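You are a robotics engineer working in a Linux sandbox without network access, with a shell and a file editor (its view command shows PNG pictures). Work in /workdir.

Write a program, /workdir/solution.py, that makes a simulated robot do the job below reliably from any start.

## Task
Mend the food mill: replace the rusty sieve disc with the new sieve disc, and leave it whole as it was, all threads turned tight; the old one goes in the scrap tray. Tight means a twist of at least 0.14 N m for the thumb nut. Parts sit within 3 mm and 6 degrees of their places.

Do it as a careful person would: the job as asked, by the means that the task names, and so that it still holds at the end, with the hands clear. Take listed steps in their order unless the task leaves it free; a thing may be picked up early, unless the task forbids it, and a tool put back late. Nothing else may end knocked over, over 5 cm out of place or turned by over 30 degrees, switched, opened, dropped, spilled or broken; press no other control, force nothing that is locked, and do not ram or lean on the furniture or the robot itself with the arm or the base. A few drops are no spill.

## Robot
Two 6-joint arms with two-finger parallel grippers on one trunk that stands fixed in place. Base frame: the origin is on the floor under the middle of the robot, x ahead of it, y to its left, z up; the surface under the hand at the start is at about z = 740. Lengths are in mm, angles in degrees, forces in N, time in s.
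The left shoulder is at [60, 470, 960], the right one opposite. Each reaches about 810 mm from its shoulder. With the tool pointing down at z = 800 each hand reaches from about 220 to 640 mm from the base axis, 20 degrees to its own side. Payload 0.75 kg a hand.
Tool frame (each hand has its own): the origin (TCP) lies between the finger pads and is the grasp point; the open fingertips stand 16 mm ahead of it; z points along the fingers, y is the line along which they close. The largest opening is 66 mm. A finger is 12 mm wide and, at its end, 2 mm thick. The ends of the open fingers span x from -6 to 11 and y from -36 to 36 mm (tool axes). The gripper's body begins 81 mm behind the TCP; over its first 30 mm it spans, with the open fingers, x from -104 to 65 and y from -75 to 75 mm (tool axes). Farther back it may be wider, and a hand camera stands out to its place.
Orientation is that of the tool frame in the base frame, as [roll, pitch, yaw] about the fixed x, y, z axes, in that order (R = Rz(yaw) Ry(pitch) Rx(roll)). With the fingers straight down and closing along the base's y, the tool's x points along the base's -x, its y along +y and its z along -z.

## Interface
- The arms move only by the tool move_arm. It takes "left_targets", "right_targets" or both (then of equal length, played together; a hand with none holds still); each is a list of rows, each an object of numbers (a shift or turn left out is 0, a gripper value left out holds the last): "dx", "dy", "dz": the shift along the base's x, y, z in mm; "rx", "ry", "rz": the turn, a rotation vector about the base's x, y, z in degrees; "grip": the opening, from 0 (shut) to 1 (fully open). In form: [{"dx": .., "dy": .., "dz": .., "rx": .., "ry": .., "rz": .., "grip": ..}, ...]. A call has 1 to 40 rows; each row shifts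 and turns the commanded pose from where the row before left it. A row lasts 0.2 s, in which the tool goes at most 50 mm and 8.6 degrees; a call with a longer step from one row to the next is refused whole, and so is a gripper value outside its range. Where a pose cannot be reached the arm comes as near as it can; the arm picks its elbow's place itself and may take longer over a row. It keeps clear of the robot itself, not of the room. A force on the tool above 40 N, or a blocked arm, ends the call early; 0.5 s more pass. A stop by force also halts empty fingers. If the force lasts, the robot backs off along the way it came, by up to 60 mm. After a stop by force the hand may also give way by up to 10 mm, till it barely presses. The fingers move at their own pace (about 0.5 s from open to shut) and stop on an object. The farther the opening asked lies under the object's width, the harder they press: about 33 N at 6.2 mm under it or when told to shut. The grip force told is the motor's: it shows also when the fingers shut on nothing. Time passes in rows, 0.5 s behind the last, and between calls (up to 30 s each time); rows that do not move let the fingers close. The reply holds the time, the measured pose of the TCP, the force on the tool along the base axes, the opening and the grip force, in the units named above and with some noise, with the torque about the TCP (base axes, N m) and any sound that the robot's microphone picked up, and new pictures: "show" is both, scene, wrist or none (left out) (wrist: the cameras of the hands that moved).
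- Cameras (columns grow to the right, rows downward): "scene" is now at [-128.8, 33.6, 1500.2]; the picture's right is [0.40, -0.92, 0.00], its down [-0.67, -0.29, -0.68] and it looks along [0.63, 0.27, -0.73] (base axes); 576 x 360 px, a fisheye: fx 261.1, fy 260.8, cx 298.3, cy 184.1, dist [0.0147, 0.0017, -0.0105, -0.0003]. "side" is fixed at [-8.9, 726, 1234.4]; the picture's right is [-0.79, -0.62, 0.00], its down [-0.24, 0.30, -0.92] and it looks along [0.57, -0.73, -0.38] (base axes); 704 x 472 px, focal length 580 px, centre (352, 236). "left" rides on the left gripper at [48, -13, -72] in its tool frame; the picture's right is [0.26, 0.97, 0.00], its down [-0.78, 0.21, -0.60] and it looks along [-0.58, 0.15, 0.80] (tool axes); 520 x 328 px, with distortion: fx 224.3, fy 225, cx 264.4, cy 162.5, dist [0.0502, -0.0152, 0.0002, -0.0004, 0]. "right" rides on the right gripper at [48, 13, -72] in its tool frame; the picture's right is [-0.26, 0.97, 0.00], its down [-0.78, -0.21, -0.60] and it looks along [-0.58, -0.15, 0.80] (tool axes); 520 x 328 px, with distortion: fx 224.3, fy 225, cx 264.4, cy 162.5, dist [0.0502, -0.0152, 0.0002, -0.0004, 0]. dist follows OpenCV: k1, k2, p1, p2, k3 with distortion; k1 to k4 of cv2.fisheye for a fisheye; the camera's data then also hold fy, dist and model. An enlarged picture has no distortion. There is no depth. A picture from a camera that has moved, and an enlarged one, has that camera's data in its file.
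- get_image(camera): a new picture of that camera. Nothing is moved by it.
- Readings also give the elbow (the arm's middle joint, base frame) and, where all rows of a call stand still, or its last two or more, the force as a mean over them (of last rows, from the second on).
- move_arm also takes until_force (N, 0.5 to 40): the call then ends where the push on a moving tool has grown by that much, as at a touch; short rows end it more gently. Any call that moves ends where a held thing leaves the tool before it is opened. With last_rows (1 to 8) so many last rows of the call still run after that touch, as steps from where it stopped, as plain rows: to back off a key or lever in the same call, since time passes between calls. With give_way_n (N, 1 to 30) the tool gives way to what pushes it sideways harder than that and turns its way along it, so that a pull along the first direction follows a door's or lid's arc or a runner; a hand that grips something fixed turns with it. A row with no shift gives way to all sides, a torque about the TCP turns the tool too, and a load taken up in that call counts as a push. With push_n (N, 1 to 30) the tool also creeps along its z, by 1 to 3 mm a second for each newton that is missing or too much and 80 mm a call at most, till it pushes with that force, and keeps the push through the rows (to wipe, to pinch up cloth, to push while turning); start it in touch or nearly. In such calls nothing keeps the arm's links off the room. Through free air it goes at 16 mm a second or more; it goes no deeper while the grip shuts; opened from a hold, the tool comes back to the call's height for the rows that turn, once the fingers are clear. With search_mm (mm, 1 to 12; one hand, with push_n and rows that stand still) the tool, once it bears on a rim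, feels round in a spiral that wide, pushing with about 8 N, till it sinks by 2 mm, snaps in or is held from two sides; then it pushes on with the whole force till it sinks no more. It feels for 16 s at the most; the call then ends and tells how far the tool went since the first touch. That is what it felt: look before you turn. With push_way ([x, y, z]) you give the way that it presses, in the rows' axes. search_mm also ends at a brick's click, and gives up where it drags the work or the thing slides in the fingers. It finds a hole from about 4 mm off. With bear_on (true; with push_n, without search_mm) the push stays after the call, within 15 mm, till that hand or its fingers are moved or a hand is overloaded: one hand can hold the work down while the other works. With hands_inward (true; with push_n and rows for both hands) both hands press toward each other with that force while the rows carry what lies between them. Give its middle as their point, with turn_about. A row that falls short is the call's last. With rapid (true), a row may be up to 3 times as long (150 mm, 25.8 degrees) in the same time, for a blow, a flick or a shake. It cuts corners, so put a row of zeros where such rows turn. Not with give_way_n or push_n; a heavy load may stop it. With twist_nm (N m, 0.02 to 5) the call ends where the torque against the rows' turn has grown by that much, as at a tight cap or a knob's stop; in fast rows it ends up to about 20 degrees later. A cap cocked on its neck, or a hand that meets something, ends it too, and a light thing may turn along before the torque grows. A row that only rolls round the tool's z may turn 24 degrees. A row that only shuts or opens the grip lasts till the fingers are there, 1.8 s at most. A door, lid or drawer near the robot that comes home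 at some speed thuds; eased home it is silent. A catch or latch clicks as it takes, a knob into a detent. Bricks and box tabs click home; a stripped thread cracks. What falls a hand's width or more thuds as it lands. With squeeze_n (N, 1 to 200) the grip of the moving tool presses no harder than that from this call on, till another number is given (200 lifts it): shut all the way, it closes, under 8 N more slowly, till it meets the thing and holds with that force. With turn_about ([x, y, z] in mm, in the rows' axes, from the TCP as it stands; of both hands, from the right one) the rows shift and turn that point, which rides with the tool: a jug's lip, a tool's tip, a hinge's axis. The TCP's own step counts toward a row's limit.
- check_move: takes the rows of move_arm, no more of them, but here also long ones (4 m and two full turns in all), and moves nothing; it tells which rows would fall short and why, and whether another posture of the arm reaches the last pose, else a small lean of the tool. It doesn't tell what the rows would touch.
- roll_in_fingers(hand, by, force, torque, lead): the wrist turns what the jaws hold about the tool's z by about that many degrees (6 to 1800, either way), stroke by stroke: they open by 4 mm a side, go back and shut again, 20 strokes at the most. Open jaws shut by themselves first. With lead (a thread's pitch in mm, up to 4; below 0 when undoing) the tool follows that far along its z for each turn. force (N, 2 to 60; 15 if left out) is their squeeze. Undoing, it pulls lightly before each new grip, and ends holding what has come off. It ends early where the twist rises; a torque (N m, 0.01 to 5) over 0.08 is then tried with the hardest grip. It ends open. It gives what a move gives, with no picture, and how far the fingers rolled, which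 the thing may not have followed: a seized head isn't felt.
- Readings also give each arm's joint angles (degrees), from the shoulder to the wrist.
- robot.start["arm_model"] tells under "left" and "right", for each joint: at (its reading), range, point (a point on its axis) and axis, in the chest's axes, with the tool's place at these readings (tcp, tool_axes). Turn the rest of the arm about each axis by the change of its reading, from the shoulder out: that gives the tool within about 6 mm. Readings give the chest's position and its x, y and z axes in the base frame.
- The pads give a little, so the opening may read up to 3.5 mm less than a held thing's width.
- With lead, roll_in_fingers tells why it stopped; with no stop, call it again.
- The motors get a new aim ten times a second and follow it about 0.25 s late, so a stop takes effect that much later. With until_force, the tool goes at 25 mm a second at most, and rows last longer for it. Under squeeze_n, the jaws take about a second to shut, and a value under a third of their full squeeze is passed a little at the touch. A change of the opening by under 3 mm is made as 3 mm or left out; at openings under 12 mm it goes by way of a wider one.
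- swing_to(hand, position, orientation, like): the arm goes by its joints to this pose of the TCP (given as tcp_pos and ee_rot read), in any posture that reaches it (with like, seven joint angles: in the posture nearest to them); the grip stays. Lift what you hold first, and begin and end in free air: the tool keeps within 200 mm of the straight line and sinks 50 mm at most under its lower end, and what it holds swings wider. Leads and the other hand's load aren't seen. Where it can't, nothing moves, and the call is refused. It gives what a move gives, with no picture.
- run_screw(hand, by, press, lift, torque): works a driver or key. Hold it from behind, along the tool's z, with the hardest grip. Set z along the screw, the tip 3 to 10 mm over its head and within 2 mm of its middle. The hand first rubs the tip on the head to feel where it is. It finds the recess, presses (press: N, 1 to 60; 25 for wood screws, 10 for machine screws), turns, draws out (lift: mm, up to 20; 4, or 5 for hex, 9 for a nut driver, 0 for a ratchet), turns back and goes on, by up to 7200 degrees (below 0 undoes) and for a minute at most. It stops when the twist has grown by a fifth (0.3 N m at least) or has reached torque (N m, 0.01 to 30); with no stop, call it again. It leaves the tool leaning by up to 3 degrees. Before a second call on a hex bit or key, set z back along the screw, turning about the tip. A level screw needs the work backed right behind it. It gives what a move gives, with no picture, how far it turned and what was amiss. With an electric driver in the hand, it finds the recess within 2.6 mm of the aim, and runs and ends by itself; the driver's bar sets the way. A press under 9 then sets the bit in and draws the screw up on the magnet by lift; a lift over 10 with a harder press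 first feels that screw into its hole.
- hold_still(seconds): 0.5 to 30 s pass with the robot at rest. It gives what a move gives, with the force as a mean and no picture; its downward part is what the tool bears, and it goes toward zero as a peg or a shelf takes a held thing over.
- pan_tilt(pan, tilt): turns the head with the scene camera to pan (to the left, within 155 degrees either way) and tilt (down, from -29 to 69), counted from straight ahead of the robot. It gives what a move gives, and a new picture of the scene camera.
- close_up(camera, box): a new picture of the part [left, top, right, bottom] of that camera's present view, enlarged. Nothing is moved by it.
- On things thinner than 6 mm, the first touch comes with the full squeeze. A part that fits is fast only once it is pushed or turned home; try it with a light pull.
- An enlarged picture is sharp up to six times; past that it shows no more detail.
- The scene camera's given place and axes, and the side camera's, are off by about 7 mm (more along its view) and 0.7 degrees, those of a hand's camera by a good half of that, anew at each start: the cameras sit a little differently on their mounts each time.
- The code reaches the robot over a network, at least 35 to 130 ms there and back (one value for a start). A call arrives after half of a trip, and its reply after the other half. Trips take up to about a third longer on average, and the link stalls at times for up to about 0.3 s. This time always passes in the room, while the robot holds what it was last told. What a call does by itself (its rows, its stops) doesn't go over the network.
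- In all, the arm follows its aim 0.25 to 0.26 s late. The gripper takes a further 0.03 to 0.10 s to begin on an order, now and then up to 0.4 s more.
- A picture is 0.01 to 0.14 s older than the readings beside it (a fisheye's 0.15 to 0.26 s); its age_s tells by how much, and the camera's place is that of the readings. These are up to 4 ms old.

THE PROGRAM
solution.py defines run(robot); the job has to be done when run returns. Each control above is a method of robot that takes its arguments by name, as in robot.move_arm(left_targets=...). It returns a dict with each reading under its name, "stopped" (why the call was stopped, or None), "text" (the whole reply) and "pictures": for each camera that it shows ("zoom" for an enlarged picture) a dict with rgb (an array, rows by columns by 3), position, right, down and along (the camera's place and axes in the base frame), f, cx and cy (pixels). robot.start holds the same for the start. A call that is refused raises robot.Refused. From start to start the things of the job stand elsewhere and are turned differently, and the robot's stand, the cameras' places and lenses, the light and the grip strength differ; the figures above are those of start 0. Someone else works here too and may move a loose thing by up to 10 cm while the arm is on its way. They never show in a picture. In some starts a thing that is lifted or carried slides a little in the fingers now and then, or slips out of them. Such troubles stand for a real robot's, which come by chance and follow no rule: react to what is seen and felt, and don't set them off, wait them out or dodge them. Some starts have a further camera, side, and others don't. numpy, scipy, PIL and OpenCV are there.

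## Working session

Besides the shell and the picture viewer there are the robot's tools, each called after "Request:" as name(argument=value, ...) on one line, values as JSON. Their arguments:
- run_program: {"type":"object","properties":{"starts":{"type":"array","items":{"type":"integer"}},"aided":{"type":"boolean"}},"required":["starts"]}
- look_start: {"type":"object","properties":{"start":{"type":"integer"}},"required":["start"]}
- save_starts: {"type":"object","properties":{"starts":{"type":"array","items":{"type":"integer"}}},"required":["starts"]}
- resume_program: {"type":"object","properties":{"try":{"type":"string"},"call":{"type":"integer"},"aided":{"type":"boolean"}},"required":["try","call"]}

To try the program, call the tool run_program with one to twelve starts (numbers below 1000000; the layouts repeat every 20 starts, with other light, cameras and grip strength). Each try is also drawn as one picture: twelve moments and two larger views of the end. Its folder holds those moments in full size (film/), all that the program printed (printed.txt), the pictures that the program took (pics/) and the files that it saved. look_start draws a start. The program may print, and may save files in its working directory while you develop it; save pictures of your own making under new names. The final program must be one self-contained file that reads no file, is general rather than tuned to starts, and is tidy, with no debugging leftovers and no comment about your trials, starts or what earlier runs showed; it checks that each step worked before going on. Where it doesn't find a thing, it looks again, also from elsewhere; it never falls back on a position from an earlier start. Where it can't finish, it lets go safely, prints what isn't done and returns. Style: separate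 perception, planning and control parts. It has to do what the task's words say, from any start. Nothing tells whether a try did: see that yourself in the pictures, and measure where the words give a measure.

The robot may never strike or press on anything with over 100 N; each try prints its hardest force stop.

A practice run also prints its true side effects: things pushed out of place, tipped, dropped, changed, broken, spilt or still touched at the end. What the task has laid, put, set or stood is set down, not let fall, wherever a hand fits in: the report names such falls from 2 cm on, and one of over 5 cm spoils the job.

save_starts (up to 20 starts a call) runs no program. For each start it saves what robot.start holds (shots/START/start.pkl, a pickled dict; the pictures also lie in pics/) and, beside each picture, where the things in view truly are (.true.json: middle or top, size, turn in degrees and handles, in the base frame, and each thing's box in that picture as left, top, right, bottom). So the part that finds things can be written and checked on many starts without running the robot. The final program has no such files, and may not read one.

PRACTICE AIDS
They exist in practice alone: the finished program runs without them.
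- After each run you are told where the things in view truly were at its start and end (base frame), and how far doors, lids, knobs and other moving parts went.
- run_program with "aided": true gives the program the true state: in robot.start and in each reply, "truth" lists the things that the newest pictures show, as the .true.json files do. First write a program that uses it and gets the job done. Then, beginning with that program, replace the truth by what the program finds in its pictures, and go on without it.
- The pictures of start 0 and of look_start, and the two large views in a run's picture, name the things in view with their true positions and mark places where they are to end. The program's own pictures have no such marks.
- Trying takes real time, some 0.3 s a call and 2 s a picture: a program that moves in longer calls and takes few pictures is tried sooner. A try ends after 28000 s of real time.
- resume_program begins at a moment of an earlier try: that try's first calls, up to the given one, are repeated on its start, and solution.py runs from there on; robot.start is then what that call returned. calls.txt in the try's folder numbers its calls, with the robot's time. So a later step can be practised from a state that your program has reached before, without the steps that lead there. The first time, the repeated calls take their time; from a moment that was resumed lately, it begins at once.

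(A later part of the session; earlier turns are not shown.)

```bash
cd /workdir; cat src/h_eyes.py
```

```text
# =============================================================================
# Looking: which pictures to take, and what to learn from them
# =============================================================================

class Eyes:
    """Takes pictures and keeps the scene up to date."""

    def __init__(self, robot, team, scene):
        self.robot, self.team, self.scene = robot, team, scene

    def look(self, arm, points=None, margin=12.0):
        view, other = arm.look(points, margin), self.team.other(arm)
        view.hands += hand_at(other.tool, other.opening)
        return view

    def overviews(self):
        """Enlarged pictures of the bench from the head, with the arms out of the way."""
        self.team.rest()
        lens = View(self.robot.pan_tilt(pan=0, tilt=52)["pictures"]["scene"])
        return [View(self.robot.close_up(camera="scene", box=box_round(
            lens, box((220, 800), (y - 260, y + 260), (BENCH, BENCH + 100)), 0))["pictures"]["zoom"])
                for y in (-370, 0, 370)]

    def tour(self, middle):
        """Pictures of the bench from the hands, one after another, beginning near a point."""
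        spots = grid((320, -440), (700, 440), 220)
        for spot in sorted(spots, key=lambda spot: np.linalg.norm(spot - middle)):
            for arm in self.team.nearest_first(spot):
                options = viewpoints(arm.chain, self.team.things(), spot, 330, (65,))
                if options:
                    self.team.travel(arm, max(options, key=lambda option: option[0])[2])
                    yield [self.look(arm)]
                    break

    def sightings(self, thing, views, rests, low=(215, -640), high=(820, 640)):
        """The poses that a thing may have, by each of these views alone: best first, with their support."""
        spacing = float(np.clip(thing.radius / 6, 3, 10))
        turns = [upright(0, 0, 0, yaw) @ rest for rest in rests
                 for yaw in np.arange(0, 360 if lean_of(rest) % 179 > 1 else max(thing.period, 1), 8)]
        spots, found = grid(low, high, spacing), []
        for view in views:
            seen = spots[view.inside(view.project(spots), 10)]
            seen = seen[~self.scene.covered(thing, seen + 0.4 * thing.height * UP, view.eye)]
            for guess in scan(thing, view, turns, seen, spacing, 5) if len(seen) else []:
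                found.append(fit(thing.shape, guess, [view], freedom(1.3 * spacing, 6), self.scene.placed(thing)))
        others = self.team.things(thing, *self.scene.carried_by(thing))
        return sorted((entry for entry in found if others.room([(thing.shape, entry[0])], 5, 0) > -6),
                      key=lambda entry: -entry[1])

    def survey(self):
        """Finds the things, calibrates the arms, and learns how the mill is put together."""
        scene = self.scene
        for arm in self.team.arms:
            arm.swing(resting_posture(arm.chain))
        views = self.overviews()
        for thing in (scene.bowl, scene.leaflet, scene.tray, scene.new):
            found = self.sightings(thing, views, [np.eye(4)])
            if found and found[0][1] > 0.25:
                thing.pose = found[0][0]
        self.calibrate()
        views = self.inspect(scene.bowl) or self.find(scene.bowl)
        for part in (scene.bridge, scene.nut, scene.old, scene.crank, scene.paddle):
            part.in_mill, part.pose = True, scene.seat(part)
            if part in (scene.crank, scene.paddle):
                part.pose, _ = self.fit_on_spindle(part, views)
                part.yaw_in_mill = yaw_of(inverse(scene.bowl.pose) @ part.pose)
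        for thing in (scene.new, scene.tray):
            self.inspect(thing) or self.find(thing)

    def fit_on_spindle(self, part, views, heights=(0,)):
        """The pose on the spindle at which a part fits some views best, and its support."""
        guesses = [self.scene.seat(part) @ upright(0, 0, height, yaw) for height in heights
                   for yaw in wrap(np.arange(0, max(part.period, 1), 15), part.period or 360)]
        return max((fit(part.shape, guess, views, freedom(1, 9, 2, 3), self.scene.placed(part), 1)
                    for guess in guesses), key=lambda entry: entry[1])

    def calibrate(self):
        views = []
        for arm in self.team.arms:
            for q in calibration_postures(arm.chain, self.team.things()):
                self.team.travel(arm, q)
                views.append(arm.look())
            self.team.travel(arm, resting_posture(arm.chain))
        if calibrate({arm.side: arm.chain for arm in self.team.arms}, views) > 0.6:
            raise Trouble("the hands' cameras could not be calibrated")

    def stereo(self, thing):
        """Pictures of a thing's place from two sides, by a hand that can get there."""
        middle = carry(thing.pose, (0, 0, thing.height / 2))
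        for arm in self.team.nearest_first(middle):
            options = viewpoints(arm.chain, self.team.things(), middle, 190 + min(thing.radius, 100), (40, 55, 70))
            options = [(comfort - 100 * self.scene.covered(thing, middle[None], eye)[0], azimuth_of(middle - eye), q)
                       for comfort, eye, q in options]
            views, sides = [], []
            while options and len(views) < 2:
                _, side, q = max(options, key=lambda option: option[0] + sum(
                    25 * abs(np.sin(np.radians(option[1] - side))) for side in sides))
                self.team.travel(arm, q)
                sides.append(side)
                views.append(self.look(arm, thing.outline, 40))
            if views:
                return views
        return []

    def inspect(self, thing):
        """Has a close look at a thing; gives the views if they show it near its pose."""
        if thing.pose is None:
            return None
        views, origin = self.stereo(thing), thing.pose[:3, 3]
        reach = 35 + (thing.radius if thing.seat else 0)
        found = [fit(thing.shape, guess, views, freedom(3, 3), self.scene.placed(thing))
                 for guess, _ in self.sightings(thing, views, rests_of(thing), origin - reach, origin + reach)[:4]]
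        at, support = max(found, key=lambda entry: entry[1], default=(None, 0))
        if support < 0.35:
            return None
        self.scene.put(thing, at)
        return views

    def find(self, thing):
        """Looks all over for a thing that isn't where it was; gives the views that confirm it."""
        former, tried = thing.pose, []
        for views in itertools.chain([self.overviews()], self.tour(np.zeros(3) if former is None else former[:3, 3])):
            for guess, support in self.sightings(thing, views, rests_of(thing))[:4]:
                if support > 0.25 and all(np.linalg.norm(guess[:3, 3] - spot) > 35 for spot in tried):
                    tried.append(guess[:3, 3])
                    self.scene.put(thing, guess)
                    confirmed = self.inspect(thing)
                    if confirmed:
                        return confirmed
        raise Trouble(f"the {thing.name} is nowhere to be seen")

    def post(self, worker):
        """Has the other arm watch the top of the mill, across the worker's line of sight; None if it can't."""
        watcher = self.team.other(worker)
        top = carry(self.scene.bowl.pose, (0, 0, 140))
        along = azimuth_of(top - worker.camera[:3, 3])

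        def crossing(eye):
            return abs(np.sin(np.radians(azimuth_of(top - eye) - along)))

        x, y, depth = carry(inverse(watcher.camera), top)
        if 260 < depth < 350 and max(abs(x), abs(y + 0.25 * depth)) < 40 and crossing(watcher.camera[:3, 3]) > 0.7:
            return watcher
        options = viewpoints(watcher.chain, self.team.things(), top, 310, (20, 28))
        for _, _, q in sorted(options, key=lambda option: -option[0] - 30 * crossing(option[1])):
            path = self.team.gap(watcher, q) > 35 and self.team.way(watcher, q)
            if path:
                self.team.go(watcher, path)
                return watcher

    def watch(self, watcher, *parts):
        """A picture of the mill's upper half and of these parts."""
        top = carry(self.scene.bowl.pose, box((-100, 100), (-70, 70), (RIM,)))
        return self.look(watcher, np.vstack([top, carry(self.scene.bowl.pose, [(0, 0, TIP + 10)]),
                                             *[part.outline for part in parts]]), 5)

    def follow_mill(self, views, shift):
        """Fits the mill anew, and makes the views agree on it."""
        scene = self.scene
        if not any(scene.refit(scene.bowl, [view], freedom(shift, shift / 2 + 1)) for view in views):
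            raise Lost(scene.bowl)
        if len(views) > 1:
            for view in views:
                scene.anchor(view)
            scene.refit(scene.bowl, views, freedom(1, 1))

    def check_grip(self, arm, views, share=1.0):
        """Sees how the held part sits in the fingers; False if the views don't show it there."""
        part = arm.load
        if not self.scene.refit(part, views, share * slips(part, arm.tool), least=0.28):
            return False
        arm.grasp = inverse(part.pose) @ arm.tool
        return True
```

```bash
cd /workdir; cat src/i_hand.py src/j_nut.py
```

```text
# =============================================================================
# Control: taking, leaving and seating parts
# =============================================================================

class Handler:
    """Moves parts between the mill and the bench, guided by the cameras."""

    def __init__(self, team, eyes, scene):
        self.team, self.eyes, self.scene = team, eyes, scene

    def hover_over(self, part):
        """How far over its grasp a hand can safely look at a part."""
        return max(HOVER, TIP + 22 - part.seat - part.grip) if part.in_mill else HOVER + 15

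    def locate(self, arm, part, shift):
        """Sees from where the hand is just where a part lies."""
        scene = self.scene
        if part.in_mill:
            view = self.eyes.look(arm, scene.bowl.outline, 0)
            self.eyes.follow_mill([view], shift)
            scene.refit(part, [view], freedom(1.5, 6, 2, 4))
        elif not scene.refit(part, [self.eyes.look(arm, part.outline, shift + 5)], freedom(shift, 6, 2)):
            raise Lost(part)

    def pick(self, arm, part, grasp):
        """Takes a part by its hub and lifts it clear."""
        arm.focus = PAD
        self.team.travel(arm, arm.chain.posture(raised(standing(part) @ grasp, self.hover_over(part))))
        self.locate(arm, part, 8)
        arm.grip(part.width + SPARE)
        arm.slide(raised(standing(part) @ grasp, 24), 15, across=1.5, height=3, angle=1.5)
        self.locate(arm, part, 3)
        arm.slide(raised(standing(part) @ grasp, 8), 8, across=1.0, height=3, angle=1.0)
        if arm.slide(standing(part) @ grasp, 8) > 4 or abs(arm.grip(0) - part.width + 1.3) > 2.5:
            raise Lost(part)
        arm.load, arm.grasp = part, grasp
        self.lift(arm)

    def lift(self, arm):
        """Draws the held part straight up, off the spindle or the bench; leaves it if it sticks."""
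        part, start = arm.load, arm.tool
        height = lift_for(part) - self.scene.off_seat(part)[1] if part.in_mill else HOVER
        for rise_to in np.linspace(9, height, int(height / 25) + 2):
            arm.follow(arm.line(raised(start, rise_to), 6), free=False)
            if arm.force[2] < -4:
                arm.lower(start, past=0)
                self.withdraw(arm, part)
                raise Stuck(part)
        part.in_mill = False

    def withdraw(self, arm, part):
        """Opens the fingers and takes them up, away from a part."""
        arm.load = None
        arm.grip(part.width + SPARE)
        arm.follow(straight(arm.chain, arm.q, self.hover_over(part) * UP))

    def feel_grip(self, arm):
        """Looks how the held part sits in the fingers."""
        view = self.eyes.look(arm, arm.load.outline, 15)
        return self.eyes.check_grip(arm, [view]) or self.eyes.check_grip(arm, [view], 2.0)

    def put_down(self, arm, at, into=None):
        """Sets the held part down at a pose, which may be inside some thing, and lets go."""
        part = arm.load
        self.team.travel(arm, arm.chain.posture(raised(at @ arm.grasp, HOVER)))
        self.feel_grip(arm)
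        if into and not self.scene.refit(into, [self.eyes.look(arm, into.outline)], freedom(8, 4), least=0.25):
            raise Lost(into)
        arm.focus = inverse(arm.grasp)[:3, 3]
        arm.slide(raised(at @ arm.grasp, 12), 10, across=2, height=3, angle=1)
        arm.lower(at @ arm.grasp)
        self.withdraw(arm, part)
        part.pose = pose((*part.pose[:2, 3], at[2, 3]), at[:3, :3])

    def align(self, arm, watcher, goal, height):
        """Brings the held part in line with the spindle, at a height over its seat."""
        part = arm.load
        for _ in range(4):
            views = [self.eyes.look(arm, np.vstack([self.scene.bowl.outline, part.outline]), 0)]
            views += [self.eyes.watch(watcher, part)] if watcher else []
            self.eyes.follow_mill(views, 3)
            if not (self.eyes.check_grip(arm, views, 0.5) or self.eyes.check_grip(arm, views, 1.5)):
                raise Trouble(f"the {part.name} can't be seen in the fingers")
            arm.focus = carry(inverse(arm.grasp), (0, 0, part.bore))
            error = arm.error(goal(height))
            if np.linalg.norm(error[:2]) < 0.5 and np.linalg.norm(error[3:]) < 1.0:
                break
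            arm.settle(goal(height), across=0.4, height=2.5, angle=0.6)
            if np.linalg.norm(error[:2]) < 1.5 and np.linalg.norm(error[3:]) < 2.0:
                break

    def thread_on(self, arm, variant):
        """Lowers the held part over the spindle onto its seat."""
        part = arm.load

        def goal(height):
            return raised(self.scene.seat(part) @ variant, height) @ arm.grasp

        self.team.travel(arm, arm.chain.posture(goal(lift_for(part))))
        self.feel_grip(arm)
        gates, setbacks = list(part.gates), 0
        arm.slide(goal(lift_for(part)), 10, across=1.5, height=3, angle=1.5)
        height, watcher = lift_for(part), self.eyes.post(arm)
        while True:
            self.align(arm, watcher, goal, height)
            gates = [gate for gate in gates if gate + 6 < height]
            stop = gates[0] + 5 if gates else part.rest
            part.in_mill = stop < part.gates[0]
            left = arm.lower(goal(stop), past=0 if gates else 6)
            if left < 3 and not gates:
                return
            setbacks += left >= 3
            if setbacks > 6:
                raise Trouble(f"the {part.name} doesn't go onto its seat")
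            height = stop + left + (6 if left >= 3 else 0)
            if left >= 3:
                arm.follow(arm.line(goal(height), 6), free=False)


class NutDriver:
    """Turns the thumb nut stroke by stroke, bearing down on it so that the mill stays put."""

    PITCH = 1.0
    PRESS = 7.0                         # N; more where the nut is tight
    TIGHT = 0.24                        # N m

    def __init__(self, team, eyes, scene):
        self.team, self.eyes, self.scene, self.nut = team, eyes, scene, scene.nut
        self.arm = self.tilt = self.azimuths = None

    def plan(self):
        """Chooses the arm, and the sweep of its strokes."""
        top = raised(self.scene.seat(self.nut), self.nut.rest)
        options = [(*stroke_range(arm.chain, top), arm) for arm in self.team.nearest_first(top[:3, 3])]
        options = [option for option in options if option[1]]
        if not options:
            raise Trouble("no arm can turn the thumb nut")
        self.tilt, self.azimuths, self.arm = max(options, key=lambda option: len(option[1]) // 4 - option[0])

    def tool_at(self, azimuth):
        return stroke_pose(self.nut.pose, azimuth, self.tilt)

    @property
    def azimuth(self):
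        middle = np.mean(self.azimuths)
        return middle + wrap(azimuth_of(-self.arm.tool[:3, 0]) - middle)

    def measure(self, shift=4):
        """Sees from the hand where the mill is; gives the nut's height over its seat."""
        scene, nut = self.scene, self.nut
        view = self.eyes.look(self.arm, scene.bowl.outline, 0)
        self.eyes.follow_mill([view], shift)
        nut.pose = raised(scene.seat(nut), scene.off_seat(nut)[1])
        if not scene.refit(nut, [view], np.diag([0.4, 0.4, shift, 0, 0, 0])[:3], least=0.25):
            raise Lost(nut)
        return scene.off_seat(nut)[1]

    def approach(self, azimuth):
        """Brings the open fingers round the nut."""
        arm = self.arm
        arm.focus = np.zeros(3)
        self.team.travel(arm, arm.chain.posture(raised(self.tool_at(azimuth), 35)))
        self.measure(8)
        arm.grip(self.nut.width + 12)
        arm.slide(raised(self.tool_at(azimuth), 15), 10, across=1.0, height=3, angle=1.0)
        arm.slide(self.tool_at(azimuth), 8, across=1.0, height=2, angle=1.0)

    def grasp(self, azimuth, firm):
        """Centres the fingers on the nut, shuts them and bears down."""
        arm = self.arm
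        arm.settle(self.tool_at(azimuth), across=0.5, height=1.2, angle=0.6)
        if abs(arm.grip(0, 30) - self.nut.width + 1) > 2.5:
            raise Lost(self.nut)
        arm.press(self.PRESS + 5 * firm)

    def turn_to(self, azimuth, step=23.0, **options):
        """Turns the hand, as it stands, about the spindle; False if the robot stopped it."""
        arm, path = self.arm, [self.arm.q]
        way, hub = azimuth - self.azimuth, pose(carry(arm.tool, (0, 0, PAD[2])))
        for by in np.linspace(0, way, int(abs(way) / step) + 2)[1:]:
            path.append(arm.chain.true_joints(hub @ upright(0, 0, 0, by) @ inverse(hub) @ arm.tool, path[-1])
                        if self.tilt else arm.q - by * np.eye(6)[5])
            if path[-1] is None:
                raise Trouble("the arm can't follow the thumb nut round")
        return arm.follow(path[1:], free=False, **options)

    def let_go(self):
        self.arm.relax()
        self.arm.grip(self.nut.width + 12)

    def leave(self):
        self.arm.follow(straight(self.arm.chain, self.arm.q, 35 * UP))

    def unscrew(self):
        """Undoes the nut until it rises no more."""
        self.plan()
        start, end = self.azimuths[0], self.azimuths[-1]
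        rise = self.PITCH * (end - start) / 360
        self.approach(start)
        heights = [self.measure()]
        while len(heights) < 3 or heights[-1] < 0.7 * self.nut.rest or heights[-1] - heights[-3] > 1.2 * rise:
            if len(heights) * rise > 2.5 * self.nut.rest:
                raise Trouble("the thumb nut doesn't come loose")
            firm = heights[-1] < 1.2 and heights[-1] - heights[0] < 0.5
            self.grasp(start, firm)
            if firm:
                self.turn_to(start + 40, 4)
            self.turn_to((start + end) / 2)
            self.turn_to(end)
            self.let_go()
            self.turn_to(start)
            heights.append(self.measure())
        self.leave()

    def creep(self, end):
        """Turns the nut on by little steps; True once it is tight."""
        arm = self.arm
        while self.azimuth > end and arm.torque[2] < self.TIGHT:
            self.turn_to(self.azimuth - (4 if arm.torque[2] > 0.08 else 12), 6)
        return arm.torque[2] >= self.TIGHT

    def screw_on(self):
        """Runs the nut down its thread and turns it tight."""
        self.plan()
        start, end = self.azimuths[-1], self.azimuths[0]
        drop = self.PITCH * (start - end) / 360
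        self.approach(start)
        for _ in range(int(2.5 * self.nut.rest / drop)):
            near = self.measure() < drop + 1
            self.grasp(start, near)
            free = not near and all(self.turn_to(stop, twist_nm=0.15) for stop in ((start + end) / 2, end))
            tight = not free and self.creep(end)
            self.let_go()
            if tight:
                break
            self.turn_to(start)
        seated = tight and self.measure() < 1.5
        self.leave()
        if not seated:
            raise Stuck(self.nut)
```

```bash
cd /workdir; cat src/k_job.py; cat dev/m_job.py dev/spy.py dev/ed.py dev/lg.sh
```

```text
# =============================================================================
# The job
# =============================================================================

class Job:
    """The steps of mending the mill."""

    def __init__(self, robot):
        self.scene = Scene()
        self.team = Team(robot, self.scene)
        self.eyes = Eyes(robot, self.team, self.scene)
        self.handler = Handler(self.team, self.eyes, self.scene)
        self.driver = NutDriver(self.team, self.eyes, self.scene)

    def take(self, part, choose):
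        """The arm that holds a part; if none does, picks it up with the arm and grasp that a function chooses."""
        for arm in self.team.arms:
            if arm.load is part:
                return arm
        while lean_of(part.pose) > UPRIGHT:
            self.set_up(part)
        arm, grasp = choose(part)
        self.handler.pick(arm, part, grasp)
        return arm

    def set_up(self, part):
        """Turns a fallen part toward upright."""
        for arm in self.team.nearest_first(part.pose[:3, 3]):
            plan = righting(arm.chain, self.scene, self.team.things(part), part)
            if plan:
                self.handler.pick(arm, part, plan[0])
                self.handler.put_down(arm, plan[1])
                return
        raise Trouble(f"the {part.name} has fallen so that it can't be taken")

    def easiest(self, part, arms=None):
        lift = lift_for(part) if part.in_mill else HOVER
        for arm in arms or self.team.arms:
            options = grasps_for(arm.chain, self.team.things(part), part, standing(part), lift)
            if options:
                return arm, options[0][1]
        raise Trouble(f"the {part.name} is out of reach")

    def fit_for_seat(self, part):
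        for arm in self.team.arms:
            grasp = grasp_for_seat(arm.chain, self.team.things(part), self.scene, part, standing(part))
            if grasp is not None:
                return arm, grasp
        raise Trouble(f"the {part.name} can't be taken so that it goes into the mill")

    def lay_aside(self, arm, near, suits=lambda at: True):
        part = arm.load
        at = next(filter(suits, places_for(arm.chain, self.scene, self.team.things(), part, arm.grasp, near)), None)
        if at is None:
            raise Trouble(f"there is no room for the {part.name}")
        self.handler.put_down(arm, at)

    def remove(self, part):
        arm = self.take(part, (lambda part: self.easiest(part, [self.driver.arm])) if part is self.scene.nut
                        else self.easiest)
        self.lay_aside(arm, self.scene.bowl.pose[:3, 3] + (0, 200 * np.sign(arm.chain.shoulder[1]), 0))

    def scrap(self):
        scene, team, old = self.scene, self.team, self.scene.old
        bearer = team.nearest_first(scene.tray.pose[:3, 3])[0]
        arm = self.take(old, lambda part: self.easiest(part, [bearer, team.other(bearer)]))
        if arm is not bearer:
            space = team.things()
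            self.lay_aside(arm, np.array([300, 0, BENCH]), lambda at: (
                np.linalg.norm((at[:3, 3] - bearer.chain.shoulder)[:2]) < 660
                and grasps_for(bearer.chain, space, old, at, HOVER)))
            team.travel(arm, resting_posture(arm.chain))
            self.take(old, lambda part: self.easiest(part, [bearer]))
        space = team.things()
        at = max(alike_poses(old, raised(scene.tray.pose, 4)),
                 key=lambda at: worth(bearer.chain, space, old, at, bearer.grasp, HOVER))
        self.handler.put_down(bearer, at, scene.tray)

    def install(self, part):
        arm = self.take(part, self.fit_for_seat)
        _, at = best_seat(arm.chain, self.team.things(), self.scene, part, arm.grasp)
        self.handler.thread_on(arm, inverse(self.scene.seat(part)) @ at)
        self.handler.withdraw(arm, part)
        self.handler.locate(arm, part, 3)

    def recover(self, lost):
        """Gets the empty hands out of the way, and finds a thing again."""
        thing = lost.thing
        for arm in self.team.arms:
            if not arm.load and self.team.things().room(arm.bodies(arm.tool)) < 15:
                arm.relax()
                self.handler.withdraw(arm, thing if thing.width else self.scene.nut)
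        if thing.in_mill and isinstance(lost, Dropped):
            thing.pose, thing.in_mill = self.scene.seat(thing), True
            views = self.eyes.inspect(self.scene.bowl) or self.eyes.find(self.scene.bowl)
            thing.pose, support = self.eyes.fit_on_spindle(thing, views, (0, 4, 8, 12))
            thing.in_mill = support > 0.4
            if thing.in_mill:
                return
        self.eyes.find(self.scene.bowl if thing.in_mill else thing)

    def insist(self, step, *parts):
        """Does a step, and takes it up again whenever a thing has moved or slipped."""
        for _ in range(5):
            try:
                return step(*parts)
            except Lost as lost:
                self.recover(lost)
        step(*parts)
def steps(job):
    sc=job.scene
    return ([('survey',job.eyes.survey),('unscrew',job.driver.unscrew)]+[('remove '+p.name,job.remove,p) for p in (sc.nut,sc.crank,sc.bridge,sc.paddle)]
      +[('scrap',job.scrap)]+[('install '+p.name,job.install,p) for p in (sc.new,sc.paddle,sc.bridge,sc.crank,sc.nut)]+[('screw on',job.driver.screw_on),('rest',job.team.rest)])
def run(robot):
    robot=Robot(robot); job=JOB[0]=restore(robot,*RESUME[:2]) if RESUME else Job(robot); todo=steps(job)
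    if RESUME: todo=todo[[t[0] for t in todo].index(RESUME[2]):]
    if UNTIL: todo=todo[:[t[0] for t in todo].index(UNTIL)+1]
    def go():
        for name,*step in todo:
            job.insist(*step); checkpoint(job,name)
            if name.startswith('install'): P('OFF',np.array(job.scene.off_seat(step[1])))
    guarded(go)


# ---------------------------------------------------------------- development only
import pickle, time as _time, os, traceback
np.set_printoptions(precision=2,suppress=True,linewidth=220)
LOG=open('log.txt','w'); DEPTH=[0]; SAVED=[]; CALLS=[0]; TRUTH={}; T0=_time.time(); JOB=[None]
def P(*a): print('%4d %s'%(CALLS[0],'  '*DEPTH[0]),*a,file=LOG,flush=True)
def brief(x):
    if isinstance(x,Thing): return x.name
    if isinstance(x,Arm): return x.side
    if isinstance(x,Exception): return type(x).__name__+' '+str(x)
    if isinstance(x,View): return 'V%s'%getattr(x,'n','?')
    if isinstance(x,np.ndarray) and x.shape==(4,4): return '<%.1f %.1f %.1f y%.1f l%.1f>'%(*x[:3,3],yaw_of(x),lean_of(x))
    if isinstance(x,np.ndarray): return str(x) if x.size<8 else 'arr'
    if isinstance(x,(list,tuple)): return '['+','.join(brief(i) for i in x[:5])+']'
    if isinstance(x,(float,np.floating)): return '%.2f'%x
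    if isinstance(x,(int,str,bool,np.bool_,np.integer)) or x is None: return str(x)
    return type(x).__name__
def spy(cls,*names,after=None,quiet=False):
    for name in names:
        def make(f,name):
            def g(self,*a,**k):
                head='%s(%s)'%(name,', '.join(brief(x) for x in ([self] if isinstance(self,Arm) else [])+list(a)))
                if not quiet: P(head)
                DEPTH[0]+=1
                try: r=f(self,*a,**k)
                except Exception as e:
                    DEPTH[0]-=1; P('!!',name,type(e).__name__,brief(list(e.args))); raise
                DEPTH[0]-=1
                extra=after(self,*a) if after else ''
                if quiet: P(head,'->',brief(r),extra)
                elif r is not None or extra: P('=',name,brief(r),extra)
                return r
            return g
        if hasattr(cls,name): setattr(cls,name,make(getattr(cls,name),name))
_init=View.__init__
def _vinit(self,picture):
    _init(self,picture)
    if picture.get('_new'):
        picture['_new']=False; self.n=len(SAVED); self.call=CALLS[0]; SAVED.append(self)
View.__init__=_vinit
_fit=fit; LAST=[None]
def fit(shape,guess,views,steps,others=(),tries=2):
    r=_fit(shape,guess,views,steps,others,tries); LAST[0]=(difference(guess,r[0]),r[1])
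    name=[t.name for t in JOB[0].scene.things if t.shape is shape] if JOB[0] else []
    if name and QUIET[0]==0:
        for v in views: v.__dict__.setdefault('fits',{})[name[0]]=(guess,r[0],r[1],steps,[([t.name for t in JOB[0].scene.things if t.shape is o[0]][0],o[1]) for o in others])
    return r
QUIET=[0]
class Robot:
    def __init__(self,robot): self.robot=robot; self.start=robot.start; self.Refused=robot.Refused
    def __getattr__(self,name):
        f=getattr(self.robot,name)
        def g(**k):
            CALLS[0]+=1; r=f(**k)
            for p in (r.get('pictures') or {}).values(): p['_new']=True
            for t in r.get('truth') or []: TRUTH.setdefault(t['name'],{}).update(t,call=CALLS[0])
            if r.get('stopped'): P('STOP',name,r['stopped'])
            if r.get('sound'): P('SOUND',r['sound'])
            return r
        return g
def tell(*names):
    out=[]
    for n,t in TRUTH.items():
        if any(k in n for k in names) and t['call']>CALLS[0]-12: out.append('%s %s y%s t%s'%(n.split()[-1] if 'rusty' not in n else 'rusty',[int(v) for v in t.get('centre') or t.get('top')],t.get('yaw'),t.get('tilt')))
    return ' T: '+'; '.join(out) if out else ''
def save_views():
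    out=[]
    for v in SAVED:
        d={k:x for k,x in v.__dict__.items() if k not in('hands','tensor','rgb')}; d['hand_poses']=[t for _,t in v.hands]
        d['png']=cv2.imencode('.png',np.ascontiguousarray(v.rgb))[1]; out.append(d)
    pickle.dump(out,open('views.pkl','wb'))
STATES={}
def checkpoint(job,name):
    STATES[CALLS[0]]=dict(name=name,things={t.name:{k:v for k,v in t.__dict__.items() if k in('pose','in_mill','yaw_in_mill')} for t in job.scene.things},
        arms=[dict(chain=dict(a.chain.__dict__),aim=a.aim.copy(),trim=a.trim.copy(),bias=a.bias.copy(),grasp=a.grasp,load=a.load and a.load.name) for a in job.team.arms])
    pickle.dump(STATES,open('states.pkl','wb')); P('CHECKPOINT',name,'%.0fs'%(_time.time()-T0))
def restore(robot,run,call):
    s=int(run.split('start')[1]); st=pickle.load(open('/workdir/shots/%d/start.pkl'%(s%20),'rb')); state=pickle.load(open('/workdir/runs/%s/states.pkl'%run,'rb'))[call]
    CALLS[0]=call; r=robot.hold_still(seconds=.5); st.update({k:v for k,v in r.items() if k not in('pictures','chest position','chest axes')})
    st['pictures']={c:robot.get_image(camera=c)['pictures'][c] for c in('left','right')}
    robot.start=st; job=Job(robot); by={t.name:t for t in job.scene.things}
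    for n,d in state['things'].items(): by[n].__dict__.update(d)
    for a,d in zip(job.team.arms,state['arms']):
        a.chain.__dict__.update(d['chain']); a.aim,a.trim,a.bias,a.grasp=d['aim'],d['trim'],d['bias'],d['grasp']; a.load=by.get(d['load']); a.take(r)
    return job
def guarded(f):
    try: f()
    except Exception: P(traceback.format_exc()); print(traceback.format_exc()[-600:])
    finally: save_views(); P('END %.0fs'%(_time.time()-T0))
TURN=NutDriver.turn_to
spy(Scene,'refit',quiet=True,after=lambda s,t,*a:'s%.2f d%s %s'%(LAST[0][1],LAST[0][0],brief(t.pose)))
spy(Scene,'anchor',quiet=True,after=lambda s,*a:'s%.2f d%s'%(LAST[0][1],LAST[0][0][:3]))
spy(Eyes,'survey','calibrate','inspect','find','post')
spy(Eyes,"sightings","fit_on_spindle",quiet=True)
spy(Arm,'grip','press','lower',quiet=True,after=lambda s,*a:'F%s'%s.force)
spy(Arm,'settle',quiet=True,after=lambda s,t,*a:str(s.error(t)))
_cal=calibrate
def calibrate(chains,views):
    r=_cal(chains,views); P('calibrated',len(views),r,*[c.errors for c in chains.values()]); return r
spy(Handler,'pick','put_down','align','thread_on','locate','feel_grip',after=lambda s,*a:'')
spy(Handler,'withdraw','lift',quiet=True,after=lambda s,arm,*a:'F%s'%arm.force)
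spy(NutDriver,'unscrew','approach','screw_on','creep')
spy(NutDriver,'turn_to',quiet=True,after=lambda s,*a:'az%.1f F%s Tz%.2f'%(s.azimuth,s.arm.force,s.arm.torque[2]))
spy(NutDriver,'measure',quiet=True,after=lambda s,*a:tell('bowl','nut','crank'))
spy(Job,"recover","set_up")
spy(Job,'take','lay_aside','scrap','remove','install',after=lambda s,*a:tell(*([a[0].name.split()[-1]] if a and isinstance(a[0],Thing) else []),'bowl'))
def verbose():
    _send=Arm.send
    def send(self,rows,**o):
        a0=self.q; r=_send(self,rows,**o)
        P('send',self.side,len(rows),'q',self.q.round(1),'res',self.aim_for(self.q)-self.aim,'trim',self.trim,'F',self.force,'T',self.torque,[l for l in self.reply['text'].split('\n') if 'short' in l or 'reach' in l or 'near' in l]); return r
    Arm.send=send
def sub(f,a,b,n=1):
    s=open('/workdir/src/'+f).read(); assert a in s,(f,a); open('/workdir/src/'+f,'w').write(s.replace(a,b,n))
def between(f,a,b,new):
    s=open('/workdir/src/'+f).read(); i=s.index(a); j=s.index(b,i) if b else len(s); open('/workdir/src/'+f,'w').write(s[:i]+new+s[j:])
#!/bin/bash
# lg.sh run from to
awk -v a=${2:-0} -v b=${3:-99999} '$1 ~ /^[0-9]+$/ && $1>=a && $1<=b' /workdir/runs/$1/log.txt | grep -v "anchor\|post(\|= post\|Traceback" | grep -v "${4:-zzzz}" | sed 's/  */ /g; s/\[ /[/g; s/food //; s/thumb //' | cut -c1-${W:-170}
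```

```bash
cd /workdir; grep -h "OFF\|CHECKPOINT" runs/027_start1/log.txt runs/027_start0/log.txt; W=170 dev/lg.sh 027_start1 380 470; ls runs | tail -8; nproc
```

```text
  60  CHECKPOINT survey 95s
 148  CHECKPOINT unscrew 174s
 171  CHECKPOINT remove thumb nut 188s
 195  CHECKPOINT remove crank 206s
 220  CHECKPOINT remove bridge 221s
 247  CHECKPOINT remove paddle 238s
 283  CHECKPOINT scrap 260s
 362  CHECKPOINT install new disc 307s
 362  OFF [ 0.8  -0.89  0.55  0.  ]
 418  CHECKPOINT install paddle 339s
 418  OFF [ 1.93  0.11  0.98 -0.  ]
 501  CHECKPOINT install bridge 386s
 501  OFF [2.35 1.26 0.6  0.15]
 594  CHECKPOINT install crank 442s
 594  OFF [0.74 0.24 3.03 0.32]
 640  CHECKPOINT install thumb nut 468s
 640  OFF [1.1  4.35 1.78 0.  ]
 750  CHECKPOINT screw on 568s
 752  CHECKPOINT rest 570s
  60  CHECKPOINT survey 85s
 158  CHECKPOINT unscrew 160s
 178  CHECKPOINT remove thumb nut 172s
 201  CHECKPOINT remove crank 187s
 227  CHECKPOINT remove bridge 203s
 254  CHECKPOINT remove paddle 219s
 313  CHECKPOINT scrap 253s
 380  CHECKPOINT install new disc 298s
 380  OFF [ 1.02 -1.6   0.56  0.  ]
 449  CHECKPOINT install paddle 338s
 449  OFF [1.31 0.12 0.73 1.26]
 571  CHECKPOINT install bridge 426s
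 571  OFF [ 1.12 -0.3   0.7  -0.38]
 660  CHECKPOINT install crank 472s
 660  OFF [ 0.65 -0.59  2.69 -0.38]
 381 refit(mill, [V76], arr) -> True s0.65 d[-0.12 -0.06 0. 0. 0. 0.05] <363.4 -41.6 740.0 y-121.6 l0.0>
 381 refit(mill, [V76,V77], arr) -> True s0.59 d[-0. 0.03 0. 0. 0. 0. ] <363.4 -41.6 740.0 y-121.6 l0.0>
 381 refit(paddle, [V76,V77], arr) -> True s0.57 d[-0.68 -0.12 0.53 -0.01 -0.11 -0.09] <362.0 -41.8 916.1 y-121.7 l0.2>
 382 settle(right, <360.9 -41.9 1001.6 y-171.8 l154.2>) -> 0.29 [0. -0. -0.42 -0.01 0.05 0.17]
 387 lower(right, <360.9 -41.9 971.9 y-171.8 l154.2>) -> -1.28 F[0.8 1.6 -0.3]
 387 align(right, function, 106.82)
 389 refit(mill, [V78], arr) -> True s0.64 d[-0.03 0.01 0. 0. 0. -0.02] <363.3 -41.6 740.0 y-121.6 l0.0>
 389 refit(mill, [V78,V79], arr) -> True s0.60 d[-0. 0.03 0. 0. 0. 0.01] <363.3 -41.6 740.0 y-121.6 l0.0>
 389 refit(paddle, [V78,V79], arr) -> True s0.54 d[0.08 0.28 0.01 0.17 -0.16 0.16] <363.2 -41.4 883.8 y-121.3 l0.2>
 393 lower(right, <361.0 -41.8 954.6 y-171.9 l154.3>) -> -1.14 F[0.1 0.7 0.2]
 393 align(right, function, 89.66)
 395 refit(mill, [V80], arr) -> True s0.66 d[0.26 -0.02 0. 0. 0. 0. ] <363.6 -41.6 740.0 y-121.6 l0.0>
 395 refit(mill, [V80,V81], arr) -> True s0.61 d[-0. 0.03 0. 0. 0. 0.01] <363.6 -41.5 740.0 y-121.6 l0.0>
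 395 refit(paddle, [V80,V81], arr) -> True s0.56 d[0.41 -0.04 -0.25 -0.03 -0.16 0.29] <364.1 -41.9 866.5 y-121.5 l0.2>
 401 settle(right, <361.1 -41.8 953.7 y-172.2 l154.5>) -> 2.07 [-0.8 0.21 0.32 -0. 0.15 0.11]
 415 lower(right, <361.1 -41.8 864.0 y-172.2 l154.5>) -> 0.10 F[-1.6 0.7 3.1]
 416 grip(right, 32.20) -> 31.60 F[0.2 0.7 0.5]
 417 withdraw(right, paddle) -> None F[0.7 0.8 -0.5]
 417 locate(right, paddle, 3)
 418 refit(mill, [V82], arr) -> True s0.66 d[-0.2 0.17 0. 0. 0. -0.07] <363.4 -41.4 740.0 y-121.7 l0.0>
 418 refit(paddle, [V82], arr) -> True s0.73 d[-0.05 -0.19 -0.08 0.12 -0.3 -0.11] <365.0 -40.4 777.1 y-121.7 l1.0>
 418 = install None T: bowl [381, 5, 821] y-121.0 t0; paddle [349, -42, 821] y-120.0 t0
 418 CHECKPOINT install paddle 339s
 418 OFF [1.93 0.11 0.98 -0. ]
 418 install(bridge)
 418 take(bridge, method)
 418 pick(right, bridge, <-0.0 -3.5 25.9 y-90.0 l154.0>)
 419 locate(right, bridge, 8)
 420 refit(bridge, [V83], arr) -> True s0.77 d[-0.99 0.6 -0.22 0. 0. -0.74] <481.9 -461.4 739.8 y-179.4 l0.0>
 421 grip(right, 45.90) -> 45.60 F[1.2 -0.1 0.6]
 424 settle(right, <481.9 -457.9 789.7 y90.6 l154.0>) -> 0.68 [-0.37 0.95 0.52 0.07 -0.32 -0.1 ]
 424 locate(right, bridge, 3)
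 425 refit(bridge, [V84], arr) -> True s0.70 d[0.32 0.07 0.28 0. 0. 0.01] <482.3 -461.3 740.1 y-179.4 l0.0>
 432 settle(right, <482.2 -457.8 774.0 y90.6 l154.0>) -> 1.10 [0.62 0.91 1.03 0.18 -0.41 -0.08]
 433 settle(right, <482.2 -457.8 766.0 y90.6 l154.0>) -> 0.63 [0.3 -0.23 0.76 0.08 -0.07 0.12]
 434 grip(right, 0) -> 31.20 F[-1. -0.7 -0.1]
 437 lift(right) -> None F[0.5 1. -1.7]
 437 = take right T: bowl [381, 5, 821] y-121.0 t0; bridge [481, -450, 792] y-178.0 t0
 437 thread_on(right, <0.0 0.0 0.0 y-0.0 l0.0>)
 439 feel_grip(right)
 440 refit(bridge, [V85], arr) -> True s0.70 d[0.2 -0.25 -3.13 1.48 2.49 2.7 ] <360.2 -42.5 911.8 y-118.7 l3.3>
 440 = feel_grip True 
 445 settle(right, <359.1 -38.4 943.6 y145.6 l151.1>) -> 0.91 [1.29 -0.44 0.64 -0.16 0.02 -0.18]
 445 align(right, function, 82.80)
 448 refit(mill, [V86], arr) -> True s0.56 d[0.28 0.07 0. 0. 0. -0.15] <363.7 -41.3 740.0 y-121.8 l0.0>
 448 refit(mill, [V86,V87], arr) -> True s0.59 d[-0. 0. 0. 0. 0. 0.07] <363.7 -41.3 740.0 y-121.7 l0.0>
 448 refit(bridge, [V86,V87], arr) -> True s0.64 d[-0.2 0.02 -0.09 -0.33 -0.19 0. ] <361.9 -40.9 914.1 y-121.5 l0.3>
 454 settle(right, <359.6 -38.5 943.7 y145.4 l151.5>) -> 2.01 [0.8 -0.08 0.88 -0.22 0.16 0.05]
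 456 refit(mill, [V88], arr) -> True s0.56 d[-0.24 0.2 0. 0. 0. 0.17] <363.4 -41.1 740.0 y-121.6 l0.0>
 456 refit(mill, [V88,V89], arr) -> True s0.59 d[-0.01 -0.02 0. 0. 0. -0.08] <363.4 -41.1 740.0 y-121.7 l0.0>
 456 refit(bridge, [V88,V89], arr) -> True s0.59 d[-0.13 0.15 -0.16 -0.12 -0.24 0.12] <362.7 -41.1 913.8 y-121.7 l0.4>
 460 settle(right, <359.6 -38.5 943.9 y145.4 l151.7>) -> 0.70 [0.18 0.21 0.32 -0.32 -0.12 -0.05]
 467 lower(right, <359.6 -38.5 899.1 y145.4 l151.7>) -> -0.41 F[1.3 1.5 -1.3]
 467 align(right, function, 37.59)
 469 refit(mill, [V90], arr) -> True s0.55 d[0.16 -0.12 0. 0. 0. -0.05] <363.6 -41.2 740.0 y-121.7 l0.0>
 469 refit(mill, [V90,V91], arr) -> True s0.63 d[-0. -0.03 0. 0. 0. 0.02] <363.6 -41.3 740.0 y-121.7 l0.0>
 469 refit(bridge, [V90,V91], arr) -> True s0.64 d[0.1 -0.08 0. -1.13 -1.78 -0.1 ] <363.5 -40.8 869.7 y-121.6 l2.0>
 470 settle(right, <360.6 -39.1 898.9 y145.5 l153.8>) -> 0.95 [-0.33 0.19 2.2 0.12 0.08 0.18]
027_start0
027_start1
027_start15
027_start7
028_start0
029_start1
030_start1
031_start1
2
```

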